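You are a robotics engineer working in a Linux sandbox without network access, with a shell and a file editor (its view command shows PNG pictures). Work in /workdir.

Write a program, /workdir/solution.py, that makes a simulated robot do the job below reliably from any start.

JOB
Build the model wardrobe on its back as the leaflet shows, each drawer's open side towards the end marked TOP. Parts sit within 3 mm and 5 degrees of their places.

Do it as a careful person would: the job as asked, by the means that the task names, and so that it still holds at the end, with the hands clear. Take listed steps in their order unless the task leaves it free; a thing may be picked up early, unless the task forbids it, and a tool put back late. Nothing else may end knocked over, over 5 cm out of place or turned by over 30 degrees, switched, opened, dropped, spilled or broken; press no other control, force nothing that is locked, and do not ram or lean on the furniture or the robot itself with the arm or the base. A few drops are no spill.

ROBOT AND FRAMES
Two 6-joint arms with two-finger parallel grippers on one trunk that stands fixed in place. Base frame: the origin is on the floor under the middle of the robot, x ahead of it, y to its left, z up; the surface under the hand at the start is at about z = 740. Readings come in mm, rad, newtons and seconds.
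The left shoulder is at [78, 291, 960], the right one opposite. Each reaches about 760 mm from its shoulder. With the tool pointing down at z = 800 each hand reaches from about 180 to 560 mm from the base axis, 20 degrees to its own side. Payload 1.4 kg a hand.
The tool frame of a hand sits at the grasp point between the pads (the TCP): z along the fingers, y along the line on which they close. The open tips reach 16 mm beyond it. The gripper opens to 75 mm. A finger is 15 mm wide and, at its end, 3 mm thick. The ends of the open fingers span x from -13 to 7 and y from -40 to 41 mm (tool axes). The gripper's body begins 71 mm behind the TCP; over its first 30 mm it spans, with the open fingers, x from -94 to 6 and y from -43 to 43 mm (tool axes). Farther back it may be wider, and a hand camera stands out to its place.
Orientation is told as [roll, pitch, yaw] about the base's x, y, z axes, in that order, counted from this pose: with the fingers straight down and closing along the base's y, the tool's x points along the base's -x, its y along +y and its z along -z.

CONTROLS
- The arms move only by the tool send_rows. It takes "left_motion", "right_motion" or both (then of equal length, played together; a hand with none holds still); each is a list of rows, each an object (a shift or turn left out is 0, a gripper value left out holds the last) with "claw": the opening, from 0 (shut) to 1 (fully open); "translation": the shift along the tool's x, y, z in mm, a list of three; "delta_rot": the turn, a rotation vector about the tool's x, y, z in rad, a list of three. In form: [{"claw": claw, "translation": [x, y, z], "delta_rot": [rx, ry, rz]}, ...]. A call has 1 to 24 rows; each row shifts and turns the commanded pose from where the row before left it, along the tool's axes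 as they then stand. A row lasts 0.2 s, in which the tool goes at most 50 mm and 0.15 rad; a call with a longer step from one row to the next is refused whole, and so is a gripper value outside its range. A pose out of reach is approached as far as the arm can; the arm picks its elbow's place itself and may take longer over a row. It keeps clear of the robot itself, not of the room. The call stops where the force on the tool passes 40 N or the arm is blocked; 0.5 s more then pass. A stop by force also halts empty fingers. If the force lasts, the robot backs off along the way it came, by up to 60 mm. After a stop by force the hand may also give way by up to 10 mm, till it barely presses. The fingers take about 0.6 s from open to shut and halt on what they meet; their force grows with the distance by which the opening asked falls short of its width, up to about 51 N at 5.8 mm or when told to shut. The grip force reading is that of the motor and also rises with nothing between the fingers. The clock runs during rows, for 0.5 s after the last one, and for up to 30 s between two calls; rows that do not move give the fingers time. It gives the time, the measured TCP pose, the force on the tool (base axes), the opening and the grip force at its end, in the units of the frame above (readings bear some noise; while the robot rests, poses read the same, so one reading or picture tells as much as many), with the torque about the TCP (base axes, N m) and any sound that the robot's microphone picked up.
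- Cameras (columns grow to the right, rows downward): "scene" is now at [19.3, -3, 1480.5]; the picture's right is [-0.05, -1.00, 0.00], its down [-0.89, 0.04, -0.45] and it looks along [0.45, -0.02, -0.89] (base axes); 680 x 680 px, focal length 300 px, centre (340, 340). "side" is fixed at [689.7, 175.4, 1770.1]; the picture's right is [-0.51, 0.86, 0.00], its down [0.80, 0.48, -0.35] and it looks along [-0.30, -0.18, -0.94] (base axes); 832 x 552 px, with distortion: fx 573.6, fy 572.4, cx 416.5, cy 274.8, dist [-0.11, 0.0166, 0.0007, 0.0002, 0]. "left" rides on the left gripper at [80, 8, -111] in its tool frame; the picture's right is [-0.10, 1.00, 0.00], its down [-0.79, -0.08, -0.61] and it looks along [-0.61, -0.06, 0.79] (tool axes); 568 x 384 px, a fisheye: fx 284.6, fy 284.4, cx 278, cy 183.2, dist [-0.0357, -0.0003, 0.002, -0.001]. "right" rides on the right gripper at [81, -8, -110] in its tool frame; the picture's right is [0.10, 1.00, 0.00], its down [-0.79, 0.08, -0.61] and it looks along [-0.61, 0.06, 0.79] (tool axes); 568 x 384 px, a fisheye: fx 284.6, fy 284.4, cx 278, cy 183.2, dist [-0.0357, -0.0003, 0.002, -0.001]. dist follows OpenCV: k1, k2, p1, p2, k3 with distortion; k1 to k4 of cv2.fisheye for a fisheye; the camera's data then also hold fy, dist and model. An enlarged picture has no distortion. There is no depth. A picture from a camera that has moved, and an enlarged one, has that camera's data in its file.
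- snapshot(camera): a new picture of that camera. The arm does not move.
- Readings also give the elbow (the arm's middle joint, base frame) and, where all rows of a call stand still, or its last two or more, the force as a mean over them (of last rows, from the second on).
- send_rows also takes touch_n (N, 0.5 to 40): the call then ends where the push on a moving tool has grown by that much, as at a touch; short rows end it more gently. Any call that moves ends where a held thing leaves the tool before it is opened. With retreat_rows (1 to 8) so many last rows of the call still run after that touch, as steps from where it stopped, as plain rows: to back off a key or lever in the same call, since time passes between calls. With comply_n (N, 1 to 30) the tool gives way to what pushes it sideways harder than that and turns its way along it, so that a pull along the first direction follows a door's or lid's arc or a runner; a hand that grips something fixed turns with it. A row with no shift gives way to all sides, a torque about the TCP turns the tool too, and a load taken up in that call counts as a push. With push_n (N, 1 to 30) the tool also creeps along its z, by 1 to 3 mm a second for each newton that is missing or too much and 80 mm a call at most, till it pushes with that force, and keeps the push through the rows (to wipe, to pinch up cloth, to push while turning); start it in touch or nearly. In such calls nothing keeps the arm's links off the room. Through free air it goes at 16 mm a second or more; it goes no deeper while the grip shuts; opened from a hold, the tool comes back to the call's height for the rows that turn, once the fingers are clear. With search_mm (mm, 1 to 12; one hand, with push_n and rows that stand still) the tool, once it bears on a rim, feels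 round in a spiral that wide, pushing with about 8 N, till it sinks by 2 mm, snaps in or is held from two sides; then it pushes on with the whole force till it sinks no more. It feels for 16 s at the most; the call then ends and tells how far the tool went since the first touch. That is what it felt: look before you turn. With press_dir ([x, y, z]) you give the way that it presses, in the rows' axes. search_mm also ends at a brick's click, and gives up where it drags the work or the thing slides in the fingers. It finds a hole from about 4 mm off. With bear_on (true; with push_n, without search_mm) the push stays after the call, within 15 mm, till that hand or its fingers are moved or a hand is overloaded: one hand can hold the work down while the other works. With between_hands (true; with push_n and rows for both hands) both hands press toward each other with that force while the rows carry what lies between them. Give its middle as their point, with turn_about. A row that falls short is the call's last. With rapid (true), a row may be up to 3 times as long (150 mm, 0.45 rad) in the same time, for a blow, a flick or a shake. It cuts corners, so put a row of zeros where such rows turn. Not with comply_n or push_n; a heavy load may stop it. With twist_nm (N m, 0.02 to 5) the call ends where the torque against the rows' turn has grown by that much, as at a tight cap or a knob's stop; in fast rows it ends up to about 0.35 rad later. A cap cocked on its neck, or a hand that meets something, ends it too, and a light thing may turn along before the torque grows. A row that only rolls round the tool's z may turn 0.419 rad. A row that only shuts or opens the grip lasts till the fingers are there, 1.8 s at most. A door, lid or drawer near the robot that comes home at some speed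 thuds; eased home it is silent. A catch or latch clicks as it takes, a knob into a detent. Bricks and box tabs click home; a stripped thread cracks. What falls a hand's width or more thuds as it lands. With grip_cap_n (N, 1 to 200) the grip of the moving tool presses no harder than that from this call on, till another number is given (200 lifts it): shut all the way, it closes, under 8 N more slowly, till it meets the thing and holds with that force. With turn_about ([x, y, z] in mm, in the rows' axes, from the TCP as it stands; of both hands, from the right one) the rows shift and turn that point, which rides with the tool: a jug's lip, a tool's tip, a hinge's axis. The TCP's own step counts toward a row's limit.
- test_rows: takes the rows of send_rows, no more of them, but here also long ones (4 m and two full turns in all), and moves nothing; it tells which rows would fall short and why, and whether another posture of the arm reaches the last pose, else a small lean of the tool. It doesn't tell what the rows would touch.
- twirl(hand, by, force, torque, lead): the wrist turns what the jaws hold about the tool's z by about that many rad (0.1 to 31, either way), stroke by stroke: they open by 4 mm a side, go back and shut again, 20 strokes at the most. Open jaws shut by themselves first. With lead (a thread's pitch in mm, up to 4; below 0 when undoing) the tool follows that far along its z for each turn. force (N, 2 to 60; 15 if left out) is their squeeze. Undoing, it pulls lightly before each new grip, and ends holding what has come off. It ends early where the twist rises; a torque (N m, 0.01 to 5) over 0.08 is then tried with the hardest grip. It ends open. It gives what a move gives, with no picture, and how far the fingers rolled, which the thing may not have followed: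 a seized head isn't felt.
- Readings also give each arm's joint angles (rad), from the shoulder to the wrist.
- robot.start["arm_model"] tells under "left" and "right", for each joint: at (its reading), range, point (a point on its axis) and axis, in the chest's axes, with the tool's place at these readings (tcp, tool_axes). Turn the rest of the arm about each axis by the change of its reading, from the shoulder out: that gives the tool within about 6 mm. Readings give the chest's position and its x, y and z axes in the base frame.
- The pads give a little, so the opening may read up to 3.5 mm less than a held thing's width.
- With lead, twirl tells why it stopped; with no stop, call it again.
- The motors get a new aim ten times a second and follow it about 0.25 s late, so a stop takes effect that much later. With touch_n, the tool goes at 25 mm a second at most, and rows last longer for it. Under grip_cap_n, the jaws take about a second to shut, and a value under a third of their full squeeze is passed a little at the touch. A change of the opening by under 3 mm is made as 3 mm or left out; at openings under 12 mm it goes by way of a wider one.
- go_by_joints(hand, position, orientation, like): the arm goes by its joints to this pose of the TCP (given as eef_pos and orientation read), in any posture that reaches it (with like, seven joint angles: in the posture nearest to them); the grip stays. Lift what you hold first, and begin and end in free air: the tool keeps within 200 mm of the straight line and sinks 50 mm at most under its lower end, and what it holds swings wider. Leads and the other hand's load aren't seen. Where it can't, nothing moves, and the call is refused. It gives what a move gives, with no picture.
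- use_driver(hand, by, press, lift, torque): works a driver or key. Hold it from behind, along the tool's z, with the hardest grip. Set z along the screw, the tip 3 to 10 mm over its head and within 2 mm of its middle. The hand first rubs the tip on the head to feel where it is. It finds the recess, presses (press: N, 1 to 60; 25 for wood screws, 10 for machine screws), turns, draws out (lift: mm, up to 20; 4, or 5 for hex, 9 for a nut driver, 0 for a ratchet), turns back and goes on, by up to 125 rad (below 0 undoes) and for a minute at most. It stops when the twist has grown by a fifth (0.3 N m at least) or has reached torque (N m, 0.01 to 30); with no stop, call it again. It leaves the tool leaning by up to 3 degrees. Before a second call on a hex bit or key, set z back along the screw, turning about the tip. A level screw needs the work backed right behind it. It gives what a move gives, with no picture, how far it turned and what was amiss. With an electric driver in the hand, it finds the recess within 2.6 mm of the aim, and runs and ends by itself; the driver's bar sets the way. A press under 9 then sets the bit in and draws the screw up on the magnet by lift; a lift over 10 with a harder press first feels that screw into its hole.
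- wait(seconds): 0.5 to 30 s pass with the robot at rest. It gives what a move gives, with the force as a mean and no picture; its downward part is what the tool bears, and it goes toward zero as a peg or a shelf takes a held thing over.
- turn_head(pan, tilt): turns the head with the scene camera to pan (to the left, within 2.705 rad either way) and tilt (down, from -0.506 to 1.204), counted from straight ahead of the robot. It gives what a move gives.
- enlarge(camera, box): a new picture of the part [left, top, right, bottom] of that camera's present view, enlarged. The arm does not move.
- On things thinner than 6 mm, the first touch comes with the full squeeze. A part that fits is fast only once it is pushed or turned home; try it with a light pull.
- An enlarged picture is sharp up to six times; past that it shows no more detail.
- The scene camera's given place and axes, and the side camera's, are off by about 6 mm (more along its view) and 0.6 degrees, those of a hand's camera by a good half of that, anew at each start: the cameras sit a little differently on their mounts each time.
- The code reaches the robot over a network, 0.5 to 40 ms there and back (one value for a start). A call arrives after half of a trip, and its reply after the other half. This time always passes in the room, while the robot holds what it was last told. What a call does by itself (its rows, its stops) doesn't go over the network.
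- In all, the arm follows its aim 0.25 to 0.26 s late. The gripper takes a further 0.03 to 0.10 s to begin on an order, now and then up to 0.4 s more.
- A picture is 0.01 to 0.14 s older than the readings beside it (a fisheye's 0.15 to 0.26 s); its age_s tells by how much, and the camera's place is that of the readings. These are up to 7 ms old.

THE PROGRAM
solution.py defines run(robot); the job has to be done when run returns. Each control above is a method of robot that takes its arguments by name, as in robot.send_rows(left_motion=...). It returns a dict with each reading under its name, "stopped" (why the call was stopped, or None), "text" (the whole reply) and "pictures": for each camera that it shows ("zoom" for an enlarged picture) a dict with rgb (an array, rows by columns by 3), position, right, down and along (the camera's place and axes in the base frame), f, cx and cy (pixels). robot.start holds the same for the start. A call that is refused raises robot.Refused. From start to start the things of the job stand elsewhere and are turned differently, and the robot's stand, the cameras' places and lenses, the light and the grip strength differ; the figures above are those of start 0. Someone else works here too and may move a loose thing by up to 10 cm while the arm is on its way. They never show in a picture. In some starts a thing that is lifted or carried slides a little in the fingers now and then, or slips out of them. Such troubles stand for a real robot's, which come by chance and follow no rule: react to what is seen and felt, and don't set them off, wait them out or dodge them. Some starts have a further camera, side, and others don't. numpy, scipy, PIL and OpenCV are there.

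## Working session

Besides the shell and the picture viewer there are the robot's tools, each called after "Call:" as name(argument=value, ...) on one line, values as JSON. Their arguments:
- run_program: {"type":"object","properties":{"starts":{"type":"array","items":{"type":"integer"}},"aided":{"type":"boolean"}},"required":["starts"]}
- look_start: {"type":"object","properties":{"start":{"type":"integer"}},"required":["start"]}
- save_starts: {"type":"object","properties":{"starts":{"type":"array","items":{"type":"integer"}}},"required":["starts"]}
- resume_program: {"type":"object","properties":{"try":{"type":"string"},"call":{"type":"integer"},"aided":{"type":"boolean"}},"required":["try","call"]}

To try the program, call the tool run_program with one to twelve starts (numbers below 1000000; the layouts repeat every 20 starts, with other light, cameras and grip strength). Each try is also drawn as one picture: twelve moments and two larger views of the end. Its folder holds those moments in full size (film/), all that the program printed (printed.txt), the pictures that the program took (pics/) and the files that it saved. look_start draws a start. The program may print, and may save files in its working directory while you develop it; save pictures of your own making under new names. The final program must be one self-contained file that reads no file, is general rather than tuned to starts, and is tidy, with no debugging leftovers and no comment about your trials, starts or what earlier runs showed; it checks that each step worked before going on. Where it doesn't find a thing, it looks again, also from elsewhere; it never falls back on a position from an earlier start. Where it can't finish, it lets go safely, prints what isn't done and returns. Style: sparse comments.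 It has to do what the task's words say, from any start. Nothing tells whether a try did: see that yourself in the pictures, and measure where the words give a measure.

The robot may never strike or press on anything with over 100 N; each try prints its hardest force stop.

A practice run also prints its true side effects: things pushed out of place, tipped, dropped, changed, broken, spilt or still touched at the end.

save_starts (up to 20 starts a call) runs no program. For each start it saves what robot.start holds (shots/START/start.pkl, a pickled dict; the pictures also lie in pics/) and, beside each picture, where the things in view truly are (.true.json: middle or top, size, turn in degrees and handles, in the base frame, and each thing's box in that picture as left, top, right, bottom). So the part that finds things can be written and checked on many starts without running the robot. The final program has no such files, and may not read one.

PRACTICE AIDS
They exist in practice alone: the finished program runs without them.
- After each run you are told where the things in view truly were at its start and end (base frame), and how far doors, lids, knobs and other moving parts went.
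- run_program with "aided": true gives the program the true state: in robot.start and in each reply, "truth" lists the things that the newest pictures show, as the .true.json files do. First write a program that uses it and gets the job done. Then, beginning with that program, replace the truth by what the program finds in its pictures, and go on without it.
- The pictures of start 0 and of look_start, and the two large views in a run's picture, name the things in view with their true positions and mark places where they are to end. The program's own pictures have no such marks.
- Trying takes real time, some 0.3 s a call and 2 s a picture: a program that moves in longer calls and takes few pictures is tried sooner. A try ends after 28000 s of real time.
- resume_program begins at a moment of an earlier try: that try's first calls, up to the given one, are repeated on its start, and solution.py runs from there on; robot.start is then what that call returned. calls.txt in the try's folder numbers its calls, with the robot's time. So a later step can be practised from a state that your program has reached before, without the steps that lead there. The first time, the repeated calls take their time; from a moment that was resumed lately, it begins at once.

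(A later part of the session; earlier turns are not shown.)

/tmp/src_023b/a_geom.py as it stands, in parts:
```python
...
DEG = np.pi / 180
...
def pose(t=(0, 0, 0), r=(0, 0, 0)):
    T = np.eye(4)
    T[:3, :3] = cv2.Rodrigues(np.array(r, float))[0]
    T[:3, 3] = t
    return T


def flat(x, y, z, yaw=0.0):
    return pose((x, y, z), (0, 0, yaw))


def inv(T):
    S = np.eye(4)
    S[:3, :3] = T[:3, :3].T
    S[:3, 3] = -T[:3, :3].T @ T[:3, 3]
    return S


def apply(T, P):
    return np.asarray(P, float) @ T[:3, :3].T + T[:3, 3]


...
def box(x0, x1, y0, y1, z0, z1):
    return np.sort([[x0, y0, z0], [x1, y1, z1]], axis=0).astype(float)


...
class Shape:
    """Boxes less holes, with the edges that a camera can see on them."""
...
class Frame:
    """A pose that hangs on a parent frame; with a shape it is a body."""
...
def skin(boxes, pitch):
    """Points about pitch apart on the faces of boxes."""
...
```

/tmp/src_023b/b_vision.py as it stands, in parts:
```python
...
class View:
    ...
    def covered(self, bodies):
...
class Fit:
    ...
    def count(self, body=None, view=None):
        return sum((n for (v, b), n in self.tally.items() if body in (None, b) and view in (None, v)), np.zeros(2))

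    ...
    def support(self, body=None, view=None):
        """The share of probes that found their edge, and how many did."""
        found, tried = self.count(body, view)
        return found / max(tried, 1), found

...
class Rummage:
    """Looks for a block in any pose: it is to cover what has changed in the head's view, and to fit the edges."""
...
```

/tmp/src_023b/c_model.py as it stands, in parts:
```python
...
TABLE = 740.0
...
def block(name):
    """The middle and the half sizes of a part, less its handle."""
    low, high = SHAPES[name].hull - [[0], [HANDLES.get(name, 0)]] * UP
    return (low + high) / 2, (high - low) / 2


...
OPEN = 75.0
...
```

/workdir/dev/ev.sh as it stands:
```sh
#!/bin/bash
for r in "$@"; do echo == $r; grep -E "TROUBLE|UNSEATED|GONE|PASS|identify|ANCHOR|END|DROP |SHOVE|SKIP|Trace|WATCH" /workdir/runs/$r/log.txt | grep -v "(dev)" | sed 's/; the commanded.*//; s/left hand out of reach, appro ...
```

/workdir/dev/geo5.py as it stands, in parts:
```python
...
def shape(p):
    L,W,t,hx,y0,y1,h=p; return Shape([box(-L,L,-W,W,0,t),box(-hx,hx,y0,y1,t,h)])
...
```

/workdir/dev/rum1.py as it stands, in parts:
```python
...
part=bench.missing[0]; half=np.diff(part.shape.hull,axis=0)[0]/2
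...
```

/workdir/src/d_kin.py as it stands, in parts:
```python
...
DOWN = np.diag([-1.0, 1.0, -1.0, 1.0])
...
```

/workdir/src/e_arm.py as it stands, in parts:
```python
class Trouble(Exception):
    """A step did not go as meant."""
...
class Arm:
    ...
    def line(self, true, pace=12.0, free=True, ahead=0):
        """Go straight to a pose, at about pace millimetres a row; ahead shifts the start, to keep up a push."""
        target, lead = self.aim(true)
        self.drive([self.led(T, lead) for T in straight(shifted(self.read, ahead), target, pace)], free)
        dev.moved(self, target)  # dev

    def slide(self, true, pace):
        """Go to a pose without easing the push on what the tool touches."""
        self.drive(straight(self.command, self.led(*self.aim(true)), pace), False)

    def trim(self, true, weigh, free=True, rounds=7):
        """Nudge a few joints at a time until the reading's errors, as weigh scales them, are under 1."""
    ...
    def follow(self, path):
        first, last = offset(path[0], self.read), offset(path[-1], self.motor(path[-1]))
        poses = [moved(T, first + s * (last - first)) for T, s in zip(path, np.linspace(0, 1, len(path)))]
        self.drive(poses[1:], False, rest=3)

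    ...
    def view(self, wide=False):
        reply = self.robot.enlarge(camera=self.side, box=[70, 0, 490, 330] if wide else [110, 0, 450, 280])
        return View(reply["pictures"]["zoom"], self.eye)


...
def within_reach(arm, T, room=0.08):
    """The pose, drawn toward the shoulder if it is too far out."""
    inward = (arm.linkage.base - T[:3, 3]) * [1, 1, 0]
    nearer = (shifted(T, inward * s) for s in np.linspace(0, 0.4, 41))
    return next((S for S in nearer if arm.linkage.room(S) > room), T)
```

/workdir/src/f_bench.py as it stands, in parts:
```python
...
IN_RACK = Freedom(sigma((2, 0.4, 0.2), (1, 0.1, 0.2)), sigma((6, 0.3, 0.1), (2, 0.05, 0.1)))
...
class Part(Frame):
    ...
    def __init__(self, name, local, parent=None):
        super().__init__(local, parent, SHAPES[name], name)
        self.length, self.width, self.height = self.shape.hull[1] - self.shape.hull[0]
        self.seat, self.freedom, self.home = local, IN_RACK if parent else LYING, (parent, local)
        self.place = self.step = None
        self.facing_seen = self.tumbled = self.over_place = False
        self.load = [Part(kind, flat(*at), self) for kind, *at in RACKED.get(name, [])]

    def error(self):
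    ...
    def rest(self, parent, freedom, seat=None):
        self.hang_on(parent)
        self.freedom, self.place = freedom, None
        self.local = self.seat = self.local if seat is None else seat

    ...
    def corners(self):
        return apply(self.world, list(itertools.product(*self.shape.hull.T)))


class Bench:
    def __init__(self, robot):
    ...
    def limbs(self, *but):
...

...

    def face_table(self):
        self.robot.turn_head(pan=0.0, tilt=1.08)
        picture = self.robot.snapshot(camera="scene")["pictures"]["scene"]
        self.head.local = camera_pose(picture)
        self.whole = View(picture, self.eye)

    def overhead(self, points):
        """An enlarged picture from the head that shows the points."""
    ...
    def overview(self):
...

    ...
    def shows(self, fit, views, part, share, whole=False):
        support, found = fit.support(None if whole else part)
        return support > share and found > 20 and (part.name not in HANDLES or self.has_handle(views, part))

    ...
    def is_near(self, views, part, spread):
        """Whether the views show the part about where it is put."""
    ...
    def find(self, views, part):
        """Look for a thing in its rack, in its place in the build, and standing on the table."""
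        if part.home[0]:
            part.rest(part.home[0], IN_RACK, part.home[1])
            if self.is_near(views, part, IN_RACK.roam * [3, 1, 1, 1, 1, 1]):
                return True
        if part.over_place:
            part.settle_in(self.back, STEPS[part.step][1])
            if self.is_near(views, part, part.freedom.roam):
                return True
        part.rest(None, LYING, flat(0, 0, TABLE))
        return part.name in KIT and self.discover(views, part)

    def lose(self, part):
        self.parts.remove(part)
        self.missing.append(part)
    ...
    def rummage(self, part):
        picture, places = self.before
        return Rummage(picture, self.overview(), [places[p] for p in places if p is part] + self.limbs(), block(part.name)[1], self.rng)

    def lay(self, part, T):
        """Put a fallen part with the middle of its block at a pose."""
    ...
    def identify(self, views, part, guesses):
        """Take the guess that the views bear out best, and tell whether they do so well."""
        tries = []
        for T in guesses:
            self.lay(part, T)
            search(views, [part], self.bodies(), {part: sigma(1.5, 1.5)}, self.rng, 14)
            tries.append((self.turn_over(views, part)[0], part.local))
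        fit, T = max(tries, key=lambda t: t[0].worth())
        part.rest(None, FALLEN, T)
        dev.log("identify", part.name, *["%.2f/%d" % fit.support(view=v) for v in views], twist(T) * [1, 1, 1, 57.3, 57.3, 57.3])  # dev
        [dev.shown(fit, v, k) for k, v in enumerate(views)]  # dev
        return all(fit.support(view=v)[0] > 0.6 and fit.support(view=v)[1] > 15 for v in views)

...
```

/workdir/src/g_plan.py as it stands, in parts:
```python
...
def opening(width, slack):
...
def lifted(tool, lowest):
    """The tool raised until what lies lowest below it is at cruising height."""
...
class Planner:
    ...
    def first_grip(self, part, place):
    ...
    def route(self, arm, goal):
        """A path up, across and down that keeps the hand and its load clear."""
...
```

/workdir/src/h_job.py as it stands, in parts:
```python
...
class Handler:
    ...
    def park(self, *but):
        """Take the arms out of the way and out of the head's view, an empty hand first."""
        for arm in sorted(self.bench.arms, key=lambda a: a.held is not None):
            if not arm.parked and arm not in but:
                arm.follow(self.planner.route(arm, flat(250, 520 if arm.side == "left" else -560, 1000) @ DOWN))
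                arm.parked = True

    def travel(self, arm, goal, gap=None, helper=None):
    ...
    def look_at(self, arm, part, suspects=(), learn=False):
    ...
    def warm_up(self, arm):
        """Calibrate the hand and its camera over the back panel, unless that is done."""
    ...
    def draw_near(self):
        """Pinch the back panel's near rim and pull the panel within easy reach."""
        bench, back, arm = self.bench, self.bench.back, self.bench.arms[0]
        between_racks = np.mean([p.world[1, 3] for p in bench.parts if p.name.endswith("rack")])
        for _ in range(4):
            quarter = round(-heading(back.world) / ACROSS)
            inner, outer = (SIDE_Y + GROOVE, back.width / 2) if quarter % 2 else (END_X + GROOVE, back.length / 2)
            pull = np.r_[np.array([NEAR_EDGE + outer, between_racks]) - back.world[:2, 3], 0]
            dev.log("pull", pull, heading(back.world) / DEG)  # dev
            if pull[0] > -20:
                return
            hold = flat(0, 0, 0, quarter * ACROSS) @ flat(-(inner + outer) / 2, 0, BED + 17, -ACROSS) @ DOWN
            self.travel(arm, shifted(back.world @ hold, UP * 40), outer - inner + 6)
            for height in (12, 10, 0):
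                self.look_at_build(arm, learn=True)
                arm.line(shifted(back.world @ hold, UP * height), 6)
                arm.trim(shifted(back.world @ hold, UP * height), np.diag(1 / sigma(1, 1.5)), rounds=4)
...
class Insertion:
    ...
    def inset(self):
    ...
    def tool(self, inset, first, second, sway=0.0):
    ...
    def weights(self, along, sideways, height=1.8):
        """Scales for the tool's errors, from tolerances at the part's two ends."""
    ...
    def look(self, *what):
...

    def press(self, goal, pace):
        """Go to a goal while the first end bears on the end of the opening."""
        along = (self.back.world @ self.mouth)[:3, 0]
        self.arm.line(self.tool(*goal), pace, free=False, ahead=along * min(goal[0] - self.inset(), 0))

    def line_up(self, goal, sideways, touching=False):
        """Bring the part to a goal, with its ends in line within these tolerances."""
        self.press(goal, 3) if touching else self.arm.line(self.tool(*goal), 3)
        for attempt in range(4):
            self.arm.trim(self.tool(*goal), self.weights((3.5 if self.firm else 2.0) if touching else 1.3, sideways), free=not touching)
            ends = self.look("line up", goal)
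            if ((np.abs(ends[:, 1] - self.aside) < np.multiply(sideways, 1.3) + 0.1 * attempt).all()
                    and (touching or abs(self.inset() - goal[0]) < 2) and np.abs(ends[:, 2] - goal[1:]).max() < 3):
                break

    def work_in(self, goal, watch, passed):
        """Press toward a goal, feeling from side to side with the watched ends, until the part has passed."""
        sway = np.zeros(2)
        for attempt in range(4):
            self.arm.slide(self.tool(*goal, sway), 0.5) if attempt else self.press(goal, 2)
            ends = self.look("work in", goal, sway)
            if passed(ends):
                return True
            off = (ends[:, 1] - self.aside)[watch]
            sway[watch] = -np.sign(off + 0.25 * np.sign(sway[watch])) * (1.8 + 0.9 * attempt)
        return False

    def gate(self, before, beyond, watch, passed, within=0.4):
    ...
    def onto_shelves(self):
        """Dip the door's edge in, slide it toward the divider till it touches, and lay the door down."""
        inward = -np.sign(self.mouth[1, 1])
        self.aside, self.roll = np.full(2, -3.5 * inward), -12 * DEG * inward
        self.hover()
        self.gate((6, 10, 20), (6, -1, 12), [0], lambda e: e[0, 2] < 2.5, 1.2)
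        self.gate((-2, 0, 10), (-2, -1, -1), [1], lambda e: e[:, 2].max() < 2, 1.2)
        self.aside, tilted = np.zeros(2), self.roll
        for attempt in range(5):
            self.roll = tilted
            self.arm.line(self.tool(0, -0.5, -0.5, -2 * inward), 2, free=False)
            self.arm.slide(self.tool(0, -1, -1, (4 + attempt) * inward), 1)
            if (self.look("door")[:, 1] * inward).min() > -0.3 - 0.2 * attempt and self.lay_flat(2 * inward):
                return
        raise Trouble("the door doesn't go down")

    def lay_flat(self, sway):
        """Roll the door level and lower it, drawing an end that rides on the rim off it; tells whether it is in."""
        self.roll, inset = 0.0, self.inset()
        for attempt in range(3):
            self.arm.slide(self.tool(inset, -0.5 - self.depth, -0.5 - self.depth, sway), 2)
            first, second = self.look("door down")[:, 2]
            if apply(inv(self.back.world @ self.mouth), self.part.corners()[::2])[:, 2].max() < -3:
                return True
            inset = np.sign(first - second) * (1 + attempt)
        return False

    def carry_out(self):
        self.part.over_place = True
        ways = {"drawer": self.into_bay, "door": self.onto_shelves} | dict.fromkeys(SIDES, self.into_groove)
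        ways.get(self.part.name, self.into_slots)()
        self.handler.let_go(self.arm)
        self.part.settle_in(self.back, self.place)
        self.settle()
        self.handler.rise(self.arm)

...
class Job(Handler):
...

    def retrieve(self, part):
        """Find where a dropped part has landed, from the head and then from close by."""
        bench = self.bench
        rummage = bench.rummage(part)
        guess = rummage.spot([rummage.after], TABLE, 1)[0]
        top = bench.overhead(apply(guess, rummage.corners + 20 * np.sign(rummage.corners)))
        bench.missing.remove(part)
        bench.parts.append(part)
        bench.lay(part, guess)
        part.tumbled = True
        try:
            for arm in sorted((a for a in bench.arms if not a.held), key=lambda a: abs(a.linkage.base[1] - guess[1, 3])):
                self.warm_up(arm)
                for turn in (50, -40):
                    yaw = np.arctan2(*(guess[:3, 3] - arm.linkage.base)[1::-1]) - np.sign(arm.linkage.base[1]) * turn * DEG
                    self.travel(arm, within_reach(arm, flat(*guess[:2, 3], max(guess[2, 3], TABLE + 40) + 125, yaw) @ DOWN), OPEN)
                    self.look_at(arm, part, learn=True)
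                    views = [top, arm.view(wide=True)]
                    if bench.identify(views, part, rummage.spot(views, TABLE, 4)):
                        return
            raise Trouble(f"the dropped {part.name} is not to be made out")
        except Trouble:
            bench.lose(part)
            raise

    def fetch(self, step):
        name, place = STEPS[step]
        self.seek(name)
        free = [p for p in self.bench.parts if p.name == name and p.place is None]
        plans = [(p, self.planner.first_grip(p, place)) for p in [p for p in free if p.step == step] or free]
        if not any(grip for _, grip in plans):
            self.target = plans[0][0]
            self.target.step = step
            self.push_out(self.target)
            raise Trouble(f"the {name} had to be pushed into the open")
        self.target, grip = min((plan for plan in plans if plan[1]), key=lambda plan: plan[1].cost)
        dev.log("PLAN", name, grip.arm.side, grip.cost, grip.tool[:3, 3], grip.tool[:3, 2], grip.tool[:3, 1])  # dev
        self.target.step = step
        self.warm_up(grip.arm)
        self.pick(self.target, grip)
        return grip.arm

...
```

```bash
cd /workdir; grep -n "^class \|^def \|    def " src/b_vision.py src/a_geom.py; sed -n '/^class Rummage/,$p' src/b_vision.py
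```

```text
src/b_vision.py:5:def camera_pose(picture):
src/b_vision.py:15:class View:
src/b_vision.py:18:    def __init__(self, picture, frame):
src/b_vision.py:24:    def project(self, points):
src/b_vision.py:28:    def inside(self, uv, margin=4):
src/b_vision.py:31:    def colours(self, uv):
src/b_vision.py:38:    def halved(self):
src/b_vision.py:43:    def covered(self, bodies):
src/b_vision.py:52:class Probes:
src/b_vision.py:55:    def __init__(self, view, wanted, bodies, reach):
src/b_vision.py:61:    def scatter(self, wanted, bodies):
src/b_vision.py:95:    def scan(self):
src/b_vision.py:108:    def linearise(self, frames):
src/b_vision.py:128:    def match(self, shift, width):
src/b_vision.py:136:def nudge(frames, step):
src/b_vision.py:141:def search(views, wanted, bodies, spread, rng, reach=40):
src/b_vision.py:175:class Fit:
src/b_vision.py:178:    def __init__(self, views, wanted, bodies, spread, prior=None, widths=((3.0, 2.0, 1.4), (1.2, 0.8, 0.7))):
src/b_vision.py:201:    def count(self, body=None, view=None):
src/b_vision.py:204:    def tried(self, body):
src/b_vision.py:207:    def support(self, body=None, view=None):
src/b_vision.py:212:    def worth(self):
src/b_vision.py:217:def edge_field(rgb, free):
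src/b_vision.py:225:class Survey:
src/b_vision.py:228:    def __init__(self, views, region, known, cell):
src/b_vision.py:235:    def plane(self, z):
src/b_vision.py:249:    def template(bodies):
src/b_vision.py:264:    def spot(self, root, bodies, count, yaws):
src/b_vision.py:293:class Rummage:
src/b_vision.py:296:    def __init__(self, before, after, unsure, half, rng):
src/b_vision.py:315:    def seen_from(self, view, centres, turns, image, blur):
src/b_vision.py:324:        def lookup(P):
src/b_vision.py:331:    def score(self, views, centres, turns, blur):
src/b_vision.py:348:    def guesses(self, floor, count):
src/b_vision.py:362:    def spot(self, views, floor, count):
src/a_geom.py:18:def pose(t=(0, 0, 0), r=(0, 0, 0)):
src/a_geom.py:25:def flat(x, y, z, yaw=0.0):
src/a_geom.py:29:def inv(T):
src/a_geom.py:36:def apply(T, P):
src/a_geom.py:40:def rotvec(R):
src/a_geom.py:44:def twist(T):
src/a_geom.py:48:def heading(T):
src/a_geom.py:52:def wrap(a):
src/a_geom.py:56:def shifted(T, d):
src/a_geom.py:62:def offset(A, B):
src/a_geom.py:67:def moved(T, d):
src/a_geom.py:73:def blend(A, B, s):
src/a_geom.py:79:def unit(v):
src/a_geom.py:83:def sigma(t, r):
src/a_geom.py:90:def box(x0, x1, y0, y1, z0, z1):
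src/a_geom.py:94:def runs_of(flags):
src/a_geom.py:99:class Shape:
src/a_geom.py:102:    def __init__(self, solids, holes=(), drawn=True):
src/a_geom.py:110:    def carve(self, solids, holes):
src/a_geom.py:140:    def outline(self, eye):
src/a_geom.py:144:class Rod(Shape):
src/a_geom.py:147:    def __init__(self, length, radius):
src/a_geom.py:153:    def outline(self, eye):
src/a_geom.py:156:        def point(x, angle):
src/a_geom.py:167:class Lines(Shape):
src/a_geom.py:170:    def __init__(self, edges):
src/a_geom.py:175:class Frame:
src/a_geom.py:178:    def __init__(self, local, parent=None, shape=None, name=""):
src/a_geom.py:182:    def world(self):
src/a_geom.py:185:    def chain(self):
src/a_geom.py:188:    def put(self, world):
src/a_geom.py:191:    def hang_on(self, parent):
src/a_geom.py:197:def crosses(boxes, origin, rays):
src/a_geom.py:209:def hidden(eye, points, bodies):
src/a_geom.py:223:def skin(boxes, pitch):
src/a_geom.py:232:def box_distance(points, boxes):
src/a_geom.py:237:def clearance(points, margins, bodies, limit=10.0):
class Rummage:
    """Looks for a block in any pose: it is to cover what has changed in the head's view, and to fit the edges."""

    def __init__(self, before, after, unsure, half, rng):
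        self.after, self.half, self.rng = after, half, rng
        old, new = (cv2.GaussianBlur(view.rgb, (0, 0), 0.8) + 25 for view in (before, after))
        ratio = np.log(np.maximum(new, 1) / np.maximum(old, 1))
        ratio -= np.median(ratio, axis=(0, 1))
        change = np.hypot(ratio.mean(2) / 0.22, np.ptp(ratio, axis=2) / 0.09)
        self.change = np.float32(np.clip(3 * (change - 1), -1, 1) * ~after.covered(unsure))
        counts = np.clip(half // 8, 1, 8).astype(int)
        steps = [(2 * np.arange(n) + 1) / n - 1 for n in counts]
        edges, faces = [], []
        for a, (b, c) in zip(range(3), ((1, 2), (0, 2), (0, 1))):
            for signs, s in itertools.product(itertools.product((-1, 1), repeat=2), steps[a] if half[a] > 8 else ()):
                edges.append([np.insert(np.array(signs, float), a, s) * half, np.eye(3)[a], np.insert(signs, a, 0)])
            area = np.eye(3)[a] * 4 * half[b] * half[c] / counts[b] / counts[c]
            for sign, *at in itertools.product((-1, 1), steps[b], steps[c]):
                faces.append([np.insert(at, a, sign) * half, sign * area])
        self.edges, self.faces = np.float32(edges).transpose(1, 0, 2), np.float32(faces).transpose(1, 0, 2)
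        self.corners = np.array(list(itertools.product(*zip(-half, half))))

    def seen_from(self, view, centres, turns, image, blur):
        """In batches: the rows, their poses in the camera's frame, and a lookup in the blurred image."""
        eye = view.frame.world
        width = max(blur * view.f / np.linalg.norm(centres.mean(0) - eye[:3, 3]), 0.8)
        image = cv2.GaussianBlur(image, (0, 0), width)
        if image.ndim == 3:
            image /= np.maximum(np.linalg.norm(image, axis=2, keepdims=True), 0.8 / width)
        image = cv2.copyMakeBorder(image, 1, 1, 1, 1, cv2.BORDER_CONSTANT)

        def lookup(P):
            uv = np.clip(P[..., :2] / np.maximum(P[..., 2:], 1) * view.f + view.centre + 1.5, 0, view.size + 1).astype(int)
            return image[uv[..., 1], uv[..., 0]]

        for rows in np.array_split(np.arange(len(centres)), len(centres) // 4000 + 1):
            yield rows, np.float32(turns[rows].transpose(0, 2, 1) @ eye[:3, :3]), np.float32(apply(inv(eye), centres[rows])), lookup

    def score(self, views, centres, turns, blur):
        total = np.zeros(len(centres))
        points, areas = self.faces
        for rows, R, t, lookup in self.seen_from(self.after, centres, turns, self.change, blur / 2):
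            area = np.maximum(-(areas @ R @ t[:, :, None])[..., 0], 0) / np.linalg.norm(t, axis=1)[:, None]
            cover = (lookup(points @ R + t[:, None]) * area).sum(1)
            total[rows] = cover * (0.4 / area.sum(1) + 0.8 * self.half.min() / (4 * self.half.prod()))
        points, along, sides = self.edges
        for view in views:
            for rows, R, t, lookup in self.seen_from(view, centres, turns, edge_field(view.rgb, True), blur):
                shown = (-(R @ t[:, :, None]).transpose(0, 2, 1) * sides > self.half).any(2)
                P, D = points @ R + t[:, None], along @ R
                du, dv = np.moveaxis(D[..., :2] - P[..., :2] / np.maximum(P[..., 2:], 1) * D[..., 2:], 2, 0)
                agree = (lookup(P) * np.dstack([dv * dv - du * du, 2 * du * dv])).sum(2) / (du * du + dv * dv + 1e-6)
                total[rows] += (np.maximum(agree, -0.2) * shown).sum(1) / np.maximum(shown.sum(1), 1)
        return total

    def guesses(self, floor, count):
        """Random poses where the picture has changed: most are low and lie on a broad face, many of them tilted."""
        rng, half, eye = self.rng, self.half, self.after.frame.world
        lying = np.array([pose(r=r)[:3, :3] for r in ((0, np.pi / 2, 0), (np.pi / 2, 0, 0), (0, 0, 0))])
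        lying = lying[rng.choice(3, count, p=half ** -0.7 / (half ** -0.7).sum())]
        tilt = rng.normal(size=(count, 3)) * np.minimum(40 / half.max() * np.sqrt(half / half.max()), 0.5)
        turns = Rotation.from_rotvec(rng.uniform(0, 2 * np.pi, (count, 1)) * UP).as_matrix() @ lying
        turns = turns @ Rotation.from_rotvec(tilt * (rng.random((count, 1)) < 0.6)).as_matrix()
        odds = np.maximum(cv2.blur(self.change, (9, 9)) + 0.5, 1e-6).ravel().astype(float) ** 2
        v, u = np.unravel_index(rng.choice(len(odds), count, p=odds / odds.sum()), self.change.shape)
        rays = np.c_[(np.c_[u, v] - self.after.centre) / self.after.f, np.ones(count)] @ eye[:3, :3].T
        height = floor + np.abs(turns[:, 2]) @ half + 85 * rng.random(count) ** 3
        return eye[:3, 3] + rays * ((height - eye[2, 3]) / rays[:, 2])[:, None], turns

    def spot(self, views, floor, count):
        """The likeliest poses of the block's middle above a floor."""
        rng, half = self.rng, self.half
        centres, turns = self.guesses(floor, 40000)
        for blur in (6, 5, 4, 3.2, 2.5, 2, 1.5, 1.2, 1, 0.8, 0.6, 0):
            above = centres[:, 2] - np.abs(turns[:, 2]) @ half - floor
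            order = np.argsort(np.maximum(-2 - above, 0) / 20 + above / 1000 - self.score(views, centres, turns, blur))[:3000]
            if blur:
                marks = np.c_[centres[order], np.abs(turns[order]) @ half, turns[order, 0, 0] * turns[order, 1, 0] * half[0]]
                first = np.sort(np.unique((marks / (2 * blur + 3)).round(), axis=0, return_index=True)[1])
                best = np.repeat(order[first[:int(60 * blur)]], int(80 / blur))
                scale = rng.random((len(best), 1)) * (np.diff(best, prepend=-1) == 0)[:, None] * 1.6 * blur
                ray = centres[best] - self.after.frame.world[:3, 3]
                shift = rng.normal(size=ray.shape) + ray / np.linalg.norm(ray, axis=1)[:, None] * rng.normal(0, 2, scale.shape)
                swing = rng.normal(size=ray.shape) / np.hypot(np.roll(half, 1), np.roll(half, 2))
                centres, turns = centres[best] + shift * scale, turns[best] @ Rotation.from_rotvec(swing * scale).as_matrix()
        found = []
        for k in order:
            T = pose(centres[k], Rotation.from_matrix(turns[k]).as_rotvec())
            if len(found) < count and all(cKDTree(apply(S, self.corners)).query(apply(T, self.corners))[0].max() > 8 for S in found):
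                found.append(T)
        return found
```

```bash
cd /workdir; sed -n 15,50p src/b_vision.py; sed -n 99,109p src/a_geom.py; grep -h "pick rail\|lifted" runs/024_start*/log.txt | grep -A1 "pick rail" | cut -c14-50 | awk '{printf "%s | ", $0; if (NR%4==0) print ""}'; echo; grep -n "near? rail" runs/026_start69/log.txt; W=110 dev/ev.sh 026_start20 | head -50
```

```text
class View:
    """An undistorted picture, with reds set off from greens, and the frame of the camera that took it."""

    def __init__(self, picture, frame):
        self.picture, self.frame, self.f = picture, frame, picture["f"]
        self.centre = np.array([picture["cx"], picture["cy"]]) - 0.5
        self.rgb = cv2.GaussianBlur(cv2.transform(picture["rgb"].astype(np.float32), VIVID), (0, 0), 0.6)
        self.size = np.array(self.rgb.shape[1::-1])

    def project(self, points):
        P = apply(inv(self.frame.world), points)
        return self.centre + self.f * P[..., :2] / np.maximum(P[..., 2:], 1.0)

    def inside(self, uv, margin=4):
        return ((uv > margin) & (uv < self.size - 1 - margin)).all(-1)

    def colours(self, uv):
        uv = np.asarray(uv, np.float32)
        pairs = uv.reshape(-1, 2)
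        pad = np.pad(pairs, ((0, -len(pairs) % 256), (0, 0))).reshape(-1, 256, 2)
        out = cv2.remap(self.rgb, pad, None, cv2.INTER_LINEAR, borderMode=cv2.BORDER_REPLICATE)
        return out.reshape(-1, 3)[:len(pairs)].reshape(uv.shape[:-1] + (3,))

    def halved(self):
        small = cv2.resize(self.picture["rgb"], None, fx=0.5, fy=0.5, interpolation=cv2.INTER_AREA)
        cx, cy = (self.centre + 0.5) / 2
        return View({"rgb": small, "f": self.f / 2, "cx": cx, "cy": cy}, self.frame)

    def covered(self, bodies):
        mask = np.zeros(self.rgb.shape[:2], np.uint8)
        for body in bodies:
            for b in body.shape.boxes:
                corners = apply(body.world, list(itertools.product(*(b + [[-2.5], [2.5]]).T)))
                cv2.fillConvexPoly(mask, cv2.convexHull(np.clip(self.project(corners), -1e4, 1e4).astype(np.int32)), 1)
        return mask > 0

class Shape:
    """Boxes less holes, with the edges that a camera can see on them."""

    def __init__(self, solids, holes=(), drawn=True):
        self.boxes = np.array(solids)
        self.hull = np.array([self.boxes[:, 0].min(0), self.boxes[:, 1].max(0)])
        self.edges = np.zeros((0, 2, 3))
        self.sharp = np.zeros(0, bool)
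        if drawn:
            self.carve(list(solids), list(holes))

 pick rail 18.03 [ 0.78 91.  ] [ -1.1 |  pick rail 0 [ 0.68 63.  ] [ -0.24  - |  pick rail 0 [ 0.77 67.  ] [ 1.07 -0. |  lifted [ 0.96 69.  ] [-1.78 -0.01  0 | 
 |  pick rail 18.03 [ 0.81 80.  ] [ -2.  |  pick rail 0 [ 0.76 61.  ] [  0.78    |  pick rail 0 [ 0.76 59.  ] [ 0.13 -0. | 
 lifted [ 0.98 62.  ] [-0.11 -0.05  0 |  |  pick rail 18.06 [ 0.8 82. ] [ -0.41  |  pick rail 0 [ 0.77 65.  ] [ -2.08    | 
 pick rail 0 [ 0.82 65.  ] [-0.84  0. |  lifted [ 1. 54.] [ 0.39 -0.02 -2.14  |  |  pick rail 18.5 [ 0.84 89.  ] [ -5.42 | 
 pick rail 0 [ 0.88 66.  ] [  1.46    |  pick rail 0 [ 0.89 58.  ] [ 0.47  0. |  pick rail 0 [ 0.92 60.  ] [0.12 0.05 |  lifted [ 0.94 46.  ] [-0.87 -0.28 -4 | 
 |  pick rail 18.03 [ 0.85 88.  ] [ -3.5 |  pick rail 0 [ 0.75 62.  ] [ -1.33    |  pick rail 0 [ 0.77 67.  ] [-0.23  0. | 
 lifted [ 0.94 63.  ] [ 0.15 -0.02 -1 | 
411: 711  915 105 near? rail [ 0.48 32.  ] [16.4  -1.52 17.96]
412: 711  916 106 near? rail [ 0.3 20. ] [44.18 42.3  38.27]
== 026_start20
 532 81 TROUBLE the divider doesn't go in
 676 92 TROUBLE the divider doesn't go in
 823 104 TROUBLE the divider doesn't go in
 933 113 DROP rail 3 7
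 935 113 ANCHOR False [-0.2 0.5 -0.5 0. 0. 0. ] []
 953 116 ANCHOR False [ 0.5 0. 0. 0. -0. 0. ] ["row 10 (row 10: the arm would meet the robot's body; short by 
 953 116 TROUBLE the left arm fell short
 967 120 ANCHOR False [ 0.8 0. -0.2 0. -0. 0. ] ["row 11 (row 11: the arm would meet the robot's body; short b
 967 120 TROUBLE the left arm fell short
 981 124 ANCHOR False [ 0.3 0.5 0. 0. -0. 0. ] ["row 11 (row 11: the arm would meet the robot's body; short by
 981 124 TROUBLE the left arm fell short
 995 128 ANCHOR False [ 0.5 0.4 0.1 0. -0. -0. ] ["row 11 (row 11: the arm would meet the robot's body; short 
 995 128 TROUBLE the left arm fell short
1011 1300 identify rail 1.00/15 0.00/0 [164.95 442.91 806.98 -33.29 63.83 47.32]
1013 1303 ANCHOR False [-0.4 -0.2 0.1 0. 0.01 -0.01] ["row 11 (row 11: the arm would meet the robot's body; sh
1013 1303 TROUBLE the left arm fell short
1027 1318 ANCHOR False [ 0.5 0.6 0. 0. -0. 0. ] ["row 10 (row 10: the arm would meet the robot's body; short b
1027 1318 TROUBLE the left arm fell short
1041 1333 ANCHOR False [ 0. 0.2 -0.3 0. 0. 0. ] ["row 9 (row 9: the arm would meet the robot's body; short by 
1041 1333 TROUBLE the left arm fell short
1041 1333 SKIP 5
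1066 1357 DROP long shelf 4 9
1068 1358 ANCHOR False [-0.1 0. -0.4 0. 0. 0. ] []
1151 1454 DROP long shelf 3 7
1153 1456 ANCHOR False [-0.6 0.5 -0.9 0. 0. 0. ] []
1242 1548 DROP short shelf 2 9
1244 1549 ANCHOR False [ 0. -0.4 -0.4 0. 0. 0. ] []
1322 1643 DROP short shelf 6 9
1324 1645 ANCHOR False [ 0.1 0.3 -0.2 0. 0. 0. ] []
1404 1743 DROP short shelf 0 24
1406 1745 ANCHOR False [-0.2 -0.3 -0.5 -0. 0. 0. ] []
1487 1839 DROP short shelf 2 7
1489 1841 ANCHOR False [-0.4 0.4 -0.7 0. 0. -0. ] []
1682 2085 DROP drawer 7 10
1684 2086 ANCHOR False [-0.1 0.1 -0.1 0. 0. 0. ] []
1881 2323 TROUBLE the door is not where it was
1949 2403 END rss 275
```

```bash
cd /workdir; awk '$1>=395 && $1<=535' runs/026_start20/log.txt | grep  "line up\|work in\|hover\|lifted\|PLAN" | cut -c1-5,14-150 | sed 's/  */ /g' | head -48
```

```text
 398 line up [ 7 -6 9] [ 6.19 3.3 -6.29 3.63 -28.8 7.97] [ 0.32 -0.23 0.25 0.66] [ 1.1 0.4 -0.3]
 408 line up [-2. -6. 5.] [ 0.61 -0.09 -6.83 -0.34 -0.37 5.82] [-0.52 0.52 0.07 0.56] [ 0. -0.5 -1.3]
 411 work in [-2. -8. -5.] [0. 0.] [ 0.55 -0.25 -7.86 0.02 1.8 0.18] [-0.21 0.77 0.17 0.73] [-1.6 -0.6 0.3]
 414 work in [-2. -8. -5.] [ 0. -1.8] [ 0.66 0.21 -7.82 0.27 1.58 0.18] [0.03 0.43 0.27 0.67] [-0.3 1. 3.2]
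 417 work in [-2. -8. -5.] [ 0. -2.7] [ 0.62 0.19 -7.57 0.28 1.61 0.19] [0.06 0.48 0.26 0.73] [-0.9 -0.2 1.5]
 420 work in [-2. -8. -5.] [ 0. -3.6] [ 0.56 0.37 -7.41 0.33 1.29 0.11] [0.18 0.34 0.28 0.59] [-0.7 0. 2.5]
 430 line up [-2. -6. 5.] [ 0.64 0.39 -8.72 -0.31 -4.03 3.33] [-0.51 0.28 0.07 0.55] [ 0.1 -0.3 -2. ]
 439 line up [-2. -6. 5.] [ 0.7 0.49 -6.55 -0.41 0.85 8.11] [-0.51 0.22 0.11 0.66] [ 0. -1.3 -1.1]
 448 line up [-2. -6. 5.] [ 0.72 0.27 -8.24 -0.24 -0.28 6.08] [-0.45 0.4 0.06 0.63] [ 1.4 -0.2 0.3]
 451 work in [-2. -8. -5.] [0. 0.] [ 0.48 0.26 -8.27 -0.25 1.8 0. ] [-0.49 0.43 0.07 0.69] [-0.8 -1.6 0.7]
 454 work in [-2. -8. -5.] [ 0. -1.8] [ 0.55 0.4 -7.31 0.14 1.6 0.24] [-0.16 0.31 0.12 0.7 ] [-0.2 0.4 2. ]
 457 work in [-2. -8. -5.] [ 0. -2.7] [ 0.54 0.37 -7.11 0.28 1.62 0.2 ] [-0. 0.31 0.13 0.62] [-0.5 -0.1 3.1]
 460 work in [-2. -8. -5.] [ 0. -3.6] [ 0.5 0.34 -7.13 0.31 1.44 0.13] [0.07 0.36 0.14 0.64] [0.4 1.2 3.3]
 467 line up [-2. -6. 5.] [ 0.51 -0.2 -7.73 -0.28 -2.68 3.36] [-0.41 0.02 0.1 0.69] [ 0.5 0.1 -1.3]
 476 line up [-2. -6. 5.] [ 0.6 0.44 -7.3 -0.33 -1.01 6.26] [-0.46 0.22 0.06 0.6 ] [ 1.6 0.3 -1.8]
 482 line up [-2. -6. 5.] [ 0.55 -0.09 -6.86 -0.47 -0.1 7.09] [-0.56 0.5 0.03 0.54] [ 0.5 0.6 -0.6]
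 485 work in [-2. -8. -5.] [0. 0.] [ 0.41 0.24 -7.82 -0.28 1.99 -0.02] [-0.48 0.49 0.06 0.69] [-2. -0.7 0. ]
 488 work in [-2. -8. -5.] [ 0. -1.8] [ 0.4 0.35 -7.48 0.01 1.96 0.03] [-0.11 0.36 0.14 0.62] [-0.6 1.1 3.7]
 491 work in [-2. -8. -5.] [ 0. -2.7] [ 0.34 0.15 -7.63 0.07 1.91 -0.27] [-0.01 0.54 0.13 0.46] [-0.8 0.5 2.4]
 494 work in [-2. -8. -5.] [ 0. -3.6] [ 0.31 0.42 -7.02 0.15 1.66 -0.12] [0.04 0.34 0.1 0.69] [-0.4 -1. 2.4]
 504 line up [-2. -6. 5.] [ 0.56 -0.34 -9.51 0.13 -1.45 2.39] [-0.09 -0.05 0.03 0.66] [ 1.2 0.5 -2.4]
 511 line up [-2. -6. 5.] [ 0.57 -0.23 -7.87 -0.38 -1.67 4.49] [-0.63 -0.69 -0.02 0.51] [ 1. 0.1 -0.5]
 520 line up [-2. -6. 5.] [ 0.8 -0.05 -8.32 -0.25 -0.24 5.54] [-0.65 -0.7 -0.02 0.55] [ 2.4 0.2 -0.4]
 523 work in [-2. -8. -5.] [0. 0.] [ 0.44 0.14 -8.09 -0.15 2.15 0.03] [-0.32 -0.25 0.11 0.65] [-1.4 -1. -0.2]
 526 work in [-2. -8. -5.] [ 0. -1.8] [ 0.5 0.24 -6.67 0.17 2.15 0.17] [-0.08 -0.15 0.12 0.61] [-0.2 1.3 2.2]
 529 work in [-2. -8. -5.] [ 0. -2.7] [ 0.48 0.52 -6.44 0.23 2.03 0.26] [-0.01 0.05 0.13 0.51] [-0.4 1. 3.5]
 532 work in [-2. -8. -5.] [ 0. -3.6] [ 0.64 0.46 -6.69 0.53 2.1 0.3 ] [0.11 0.22 0.1 0.47] [-0.6 -1.1 3.2]
```

```bash
cd /workdir; rm -rf /tmp/src_026; cp -r src /tmp/src_026; python3 - <<'EOF'
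import re
def sub(path, old, new):
    s=open(path).read(); assert s.count(old)==1,(path,s.count(old),old[:60]); open(path,'w').write(s.replace(old,new))
H='src/h_job.py'; F='src/f_bench.py'; V='src/b_vision.py'
# gates
sub(H,'''    def press(self, goal, pace):
        """Go to a goal while the first end bears on the end of the opening."""
        along = (self.back.world @ self.mouth)[:3, 0]
        self.arm.line(self.tool(*goal), pace, free=False, ahead=along * min(goal[0] - self.inset(), 0))

    def line_up(self, goal, sideways, touching=False):
        """Bring the part to a goal, with its ends in line within these tolerances."""
        self.press(goal, 3) if touching else self.arm.line(self.tool(*goal), 3)
        for attempt in range(4):
            self.arm.trim(self.tool(*goal), self.weights((3.5 if self.firm else 2.0) if touching else 1.3, sideways), free=not touching)
            ends = self.look("line up", goal)
            if ((np.abs(ends[:, 1] - self.aside) < np.multiply(sideways, 1.3) + 0.1 * attempt).all()
                    and (touching or abs(self.inset() - goal[0]) < 2) and np.abs(ends[:, 2] - goal[1:]).max() < 3):
                break

    def work_in(self, goal, watch, passed):
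        """Press toward a goal, feeling from side to side with the watched ends, until the part has passed."""
        sway = np.zeros(2)
        for attempt in range(4):
            self.arm.slide(self.tool(*goal, sway), 0.5) if attempt else self.press(goal, 2)
            ends = self.look("work in", goal, sway)
            if passed(ends):
                return True
            off = (ends[:, 1] - self.aside)[watch]
            sway[watch] = -np.sign(off + 0.25 * np.sign(sway[watch])) * (1.8 + 0.9 * attempt)
        return False
''','''    def press(self, goal, pace, sway=0.0):
        """Go to a goal while the first end bears on the end of the opening."""
        along = (self.back.world @ self.mouth)[:3, 0]
        self.arm.line(self.tool(*goal, sway), pace, free=False, ahead=along * min(goal[0] - self.inset(), 0))

    def line_up(self, goal, sideways, touching=False, sway=0.0):
        """Bring the part to a goal, with its ends in line within these tolerances."""
        self.press(goal, 3, sway) if touching else self.arm.line(self.tool(*goal, sway), 3)
        along = 1.3 if not touching else 3.5 if self.firm else 2.0
        for attempt in range(4):
            self.arm.trim(self.tool(*goal, sway), self.weights(along, sideways), free=not touching)
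            ends = self.look("line up", goal)
            if ((np.abs(ends[:, 1] - self.aside - sway) < np.multiply(sideways, 1.3) + 0.1 * attempt).all()
                    and (touching or abs(self.inset() - goal[0]) < 2) and np.abs(ends[:, 2] - goal[1:]).max() < 3):
                break

    def work_in(self, goal, watch, passed):
        """Keep pressing toward a goal and feel from side to side with the watched ends; tells whether the part has passed."""
        sway = np.zeros(2)
        for reach in (2, 4, 6.5):
            if passed(self.ends()):
                break
            off = (self.ends()[:, 1] - self.aside)[watch]
            sway[watch] = -np.sign(off + 0.25 * np.sign(sway[watch])) * (np.minimum(np.abs(off), 2) + reach)
            self.arm.slide(self.tool(*goal, sway), 0.5)
            self.look("work in", goal, sway)
        return passed(self.ends())
''')
sub(H,'''        for _ in range(4):
            self.line_up(before, sideways, touching)
            if passed(self.ends()) or self.work_in(beyond, watch, passed):
                return
        raise''','''        drift = np.zeros(2)
        for _ in range(4):
            self.line_up(before, sideways, touching, -drift)
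            if not passed(start := self.ends()):
                self.press(beyond, 2, -drift)
                drift[watch] = np.clip(0.8 * (self.look("work in", beyond, -drift) - start)[watch, 1], -2, 2)
            if self.work_in(beyond, watch, passed):
                return
            if touching and self.ends()[0, 2] > -0.5 and self.inset() < -2:
                break
        raise''')
# door
s=open(H).read()
a=s.index('        self.aside, tilted = np.zeros(2), self.roll'); b=s.index('    def carry_out(self):')
s=s[:a]+'''        self.aside, tilted = np.zeros(2), self.roll
        for attempt in range(4):
            self.roll = tilted
            self.arm.line(self.tool(0, -1.5, -1.5, -2 * inward), 2, free=False)
            self.arm.slide(self.tool(0, -2.5, -2.5, (4 + attempt) * inward), 1)
            ends = self.look("door")
            if np.abs(ends[:, 0]).max() > 2.5:
                break
            if (ends[:, 1] * inward).min() > -0.3 - 0.2 * attempt and self.lay_flat(inward):
                return
        raise Trouble("the door doesn't go down")

    def lay_flat(self, inward):
        """Roll the door level with its edge kept down, and draw an end that rides on the rim off it; tells whether it is in."""
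        self.roll, low = 0.0, -1.5 - self.depth
        push = (self.back.world @ self.mouth)[:3, :3] @ (0, 1.5 * inward, -3)
        self.arm.line(self.tool(0, low, low, 1.5 * inward), 2, free=False, ahead=push)
        for attempt in range(3):
            (_, y, first), (_, _, second) = self.look("door down")
            if apply(inv(self.back.world @ self.mouth), self.part.corners()[::2])[:, 2].max() < -3:
                return True
            if attempt < 2:
                along, aside = np.clip((first - second) / 4, -1, 1), -np.clip(y / 1.5, -1, 1)
                self.arm.slide(self.tool(along * (2 + 3 * attempt), low + 2, low + 2, aside * (1 + 3 * attempt)), 1)
        return False

'''+s[b:]
open(H,'w').write(s)
# park
sub(H,'''        """Take the arms out of the way and out of the head's view, an empty hand first."""
        for arm in sorted(self.bench.arms, key=lambda a: a.held is not None):
            if not arm.parked and arm not in but:
                arm.follow(self.planner.route(arm, flat(250, 520 if arm.side == "left" else -560, 1000) @ DOWN))
''','''        """Take the arms out of the way and out of the head's view, an empty hand first; a load stays low over the table."""
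        for arm in sorted(self.bench.arms, key=lambda a: a.held is not None):
            if not arm.parked and arm not in but:
                side = 1 if arm.side == "left" else -1
                spot = flat(250, 540 * side - 20, 1000) @ DOWN
                if arm.held:
                    spot = flat(390, 350 * side - 20, 0) @ DOWN
                    spot = lifted(spot, apply(spot @ arm.held.local, arm.held.shape.hull)[:, 2].min() - 10)
                arm.follow(self.planner.route(arm, spot))
''')
# fetch
sub(H,'''        plans = [(p, self.planner.first_grip(p, place)) for p in [p for p in free if p.step == step] or free]
''','''        in_the_way = [p for p in free if self.bench.over_build(p)]
        plans = [(p, self.planner.first_grip(p, place)) for p in in_the_way or free]
''')
sub(F,'''    def face_table(self):''','''    def over_build(self, part):
        return (np.abs(apply(inv(self.back.world), apply(part.world, skin([part.shape.hull], 15)))[:, :2]) < (126, 113)).all(1).any()

    def face_table(self):''')
# retrieve
s=open(H).read()
a=s.index('    def retrieve(self, part):'); b=s.index('    def fetch(self, step):')
s=s[:a]+'''    def retrieve(self, part):
        """Find where a dropped part has landed, from the head and then from close by."""
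        bench = self.bench
        rummage = bench.rummage(part)
        guess = rummage.spot([rummage.after], TABLE, 1)[0]
        top = bench.overhead(apply(guess, rummage.corners + 20 * np.sign(rummage.corners)))
        bench.missing.remove(part)
        bench.parts.append(part)
        part.tumbled = True
        arms = sorted((a for a in bench.arms if not a.held), key=lambda a: abs(a.linkage.base[1] - guess[1, 3]))
        for arm, turn in list(itertools.product(arms, (50, -40)))[:4 if abs(guess[1, 3]) < 200 else 2]:
            bench.lay(part, guess)
            yaw = np.arctan2(*(guess[:3, 3] - arm.linkage.base)[1::-1]) - np.sign(arm.linkage.base[1]) * turn * DEG
            spot = flat(max(guess[0, 3], 250), guess[1, 3], max(guess[2, 3], TABLE + 40) + 125, yaw)
            with contextlib.suppress(Trouble):
                self.warm_up(arm)
                self.travel(arm, within_reach(arm, spot @ DOWN), OPEN)
                self.look_at(arm, part, learn=True)
                views = [top, arm.view(wide=True)]
                if bench.identify(views, part, rummage.spot(views, TABLE, 4)):
                    part.not_at = []
                    return
        part.not_at = [] if len(part.not_at) > 1 else part.not_at + [Frame(guess @ pose(-block(part.name)[0]), shape=part.shape)]
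        bench.lose(part)
        raise Trouble(f"the dropped {part.name} is not to be made out")

'''+s[b:]
open(H,'w').write(s)
sub(F,'''        self.facing_seen = self.tumbled = self.over_place = False
''','''        self.facing_seen = self.tumbled = self.over_place = False
        self.faintness, self.not_at = 0.78 if name == "rail" else 1.0, []
''')
sub(F,'''        return Rummage(picture, self.overview(), [places[p] for p in places if p is part] + self.limbs(), block(part.name)[1], self.rng)''',
'''        unsure = [places[p] for p in places if p is part] + self.limbs()
        return Rummage(picture, self.overview(), unsure, part.not_at + [Frame(np.eye(4), shape=OFF_TABLE)], block(part.name)[1], self.rng)''')
sub(F,'''KIT = [''','''OFF_TABLE = Shape([box(-150, 130, -1200, 1200, TABLE - 1, TABLE)], drawn=False)
KIT = [''')
sub(V,'''    def __init__(self, before, after, unsure, half, rng):''','''    def __init__(self, before, after, unsure, ruled_out, half, rng):''')
sub(V,'''~after.covered(unsure))
''','''~after.covered(unsure))
        self.change[after.covered(ruled_out)] = -1
''')
sub(F,'''        return support > share and found > 20''','''        return support > share * part.faintness and found > 20''')
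sub(F,'''        return all(fit.support(view=v)[0] > 0.6 and''','''        return all(fit.support(view=v)[0] > 0.6 * part.faintness and''')
sub(F,'''        if part.home[0]:
            part.rest(part.home[0], IN_RACK, part.home[1])
            if self.is_near(views, part, IN_RACK.roam * [3, 1, 1, 1, 1, 1]):
                return True
''','''        for along in (3, 0.3) if part.home[0] else ():
            part.rest(part.home[0], IN_RACK, part.home[1])
            if self.is_near(views, part, IN_RACK.roam * [along, 1, 1, 1, 1, 1]):
                return True
''')
EOF
grep -n "def shows" -A3 src/f_bench.py; cat dev/rum1.py; python3 dev/z.py 026_start20 900 1 945
```

```text
145:        def shows(view, part):
146-            uv = view.project(part.corners())
147-            return (uv.max(0) > 0).all() and (uv.min(0) < view.size).all()
148-        return [p for p in self.parts if any(shows(v, p) for v in views)]
--
250:    def shows(self, fit, views, part, share, whole=False):
251-        support, found = fit.support(None if whole else part)
252-        return support > share * part.faintness and found > 20 and (part.name not in HANDLES or self.has_handle(views, part))
253-
import sys; sys.path.insert(0,'/workdir/dev')
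from lib import *
run='/workdir/runs/016_start0'
job=loadst(run+'/ck0127.pkl'); bench=job.bench
fs=sorted(glob.glob(run+'/pics/*_zoom.png'),key=lambda f:int(f.split('/')[-1].split('_')[0]))
calls=[int(l.split()[0]) for l in open(run+'/calls.txt') if 'enlarge' in l]
pic=loadpic(fs[calls.index(129)]); bench.head.local=camera_pose(pic); v=View(pic,bench.eye)
b=View(loadpic(fs[calls.index(6)]),bench.eye)
part=bench.missing[0]; half=np.diff(part.shape.hull,axis=0)[0]/2
t=time.time(); R=Rummage(b,v,[Frame(part.home[1],part.home[0],part.shape)],half,bench.rng); out=R.spot([v],TABLE,5); print(time.time()-t)
im=v.picture['rgb'][:,:,::-1].copy()
for k,T in enumerate(out):
    print(T[:3,3],T[:3,0],T[:3,1],R.score([v],T[None,:3,3],T[None,:3,:3],0.6))
    for uv in v.project(apply(T,R.edges[0])): cv2.circle(im,tuple(uv.round().astype(int)),2,[(0,255,0),(0,0,255),(255,0,0),(0,255,255),(255,0,255)][k],-1) if k<3 else 0
cv2.imwrite('/tmp/a.png',cv2.resize(np.hstack([im,np.repeat((R.change*127+128).astype(np.uint8)[:,:,None],3,2)]),None,fx=.7,fy=.7,interpolation=cv2.INTER_AREA))
```

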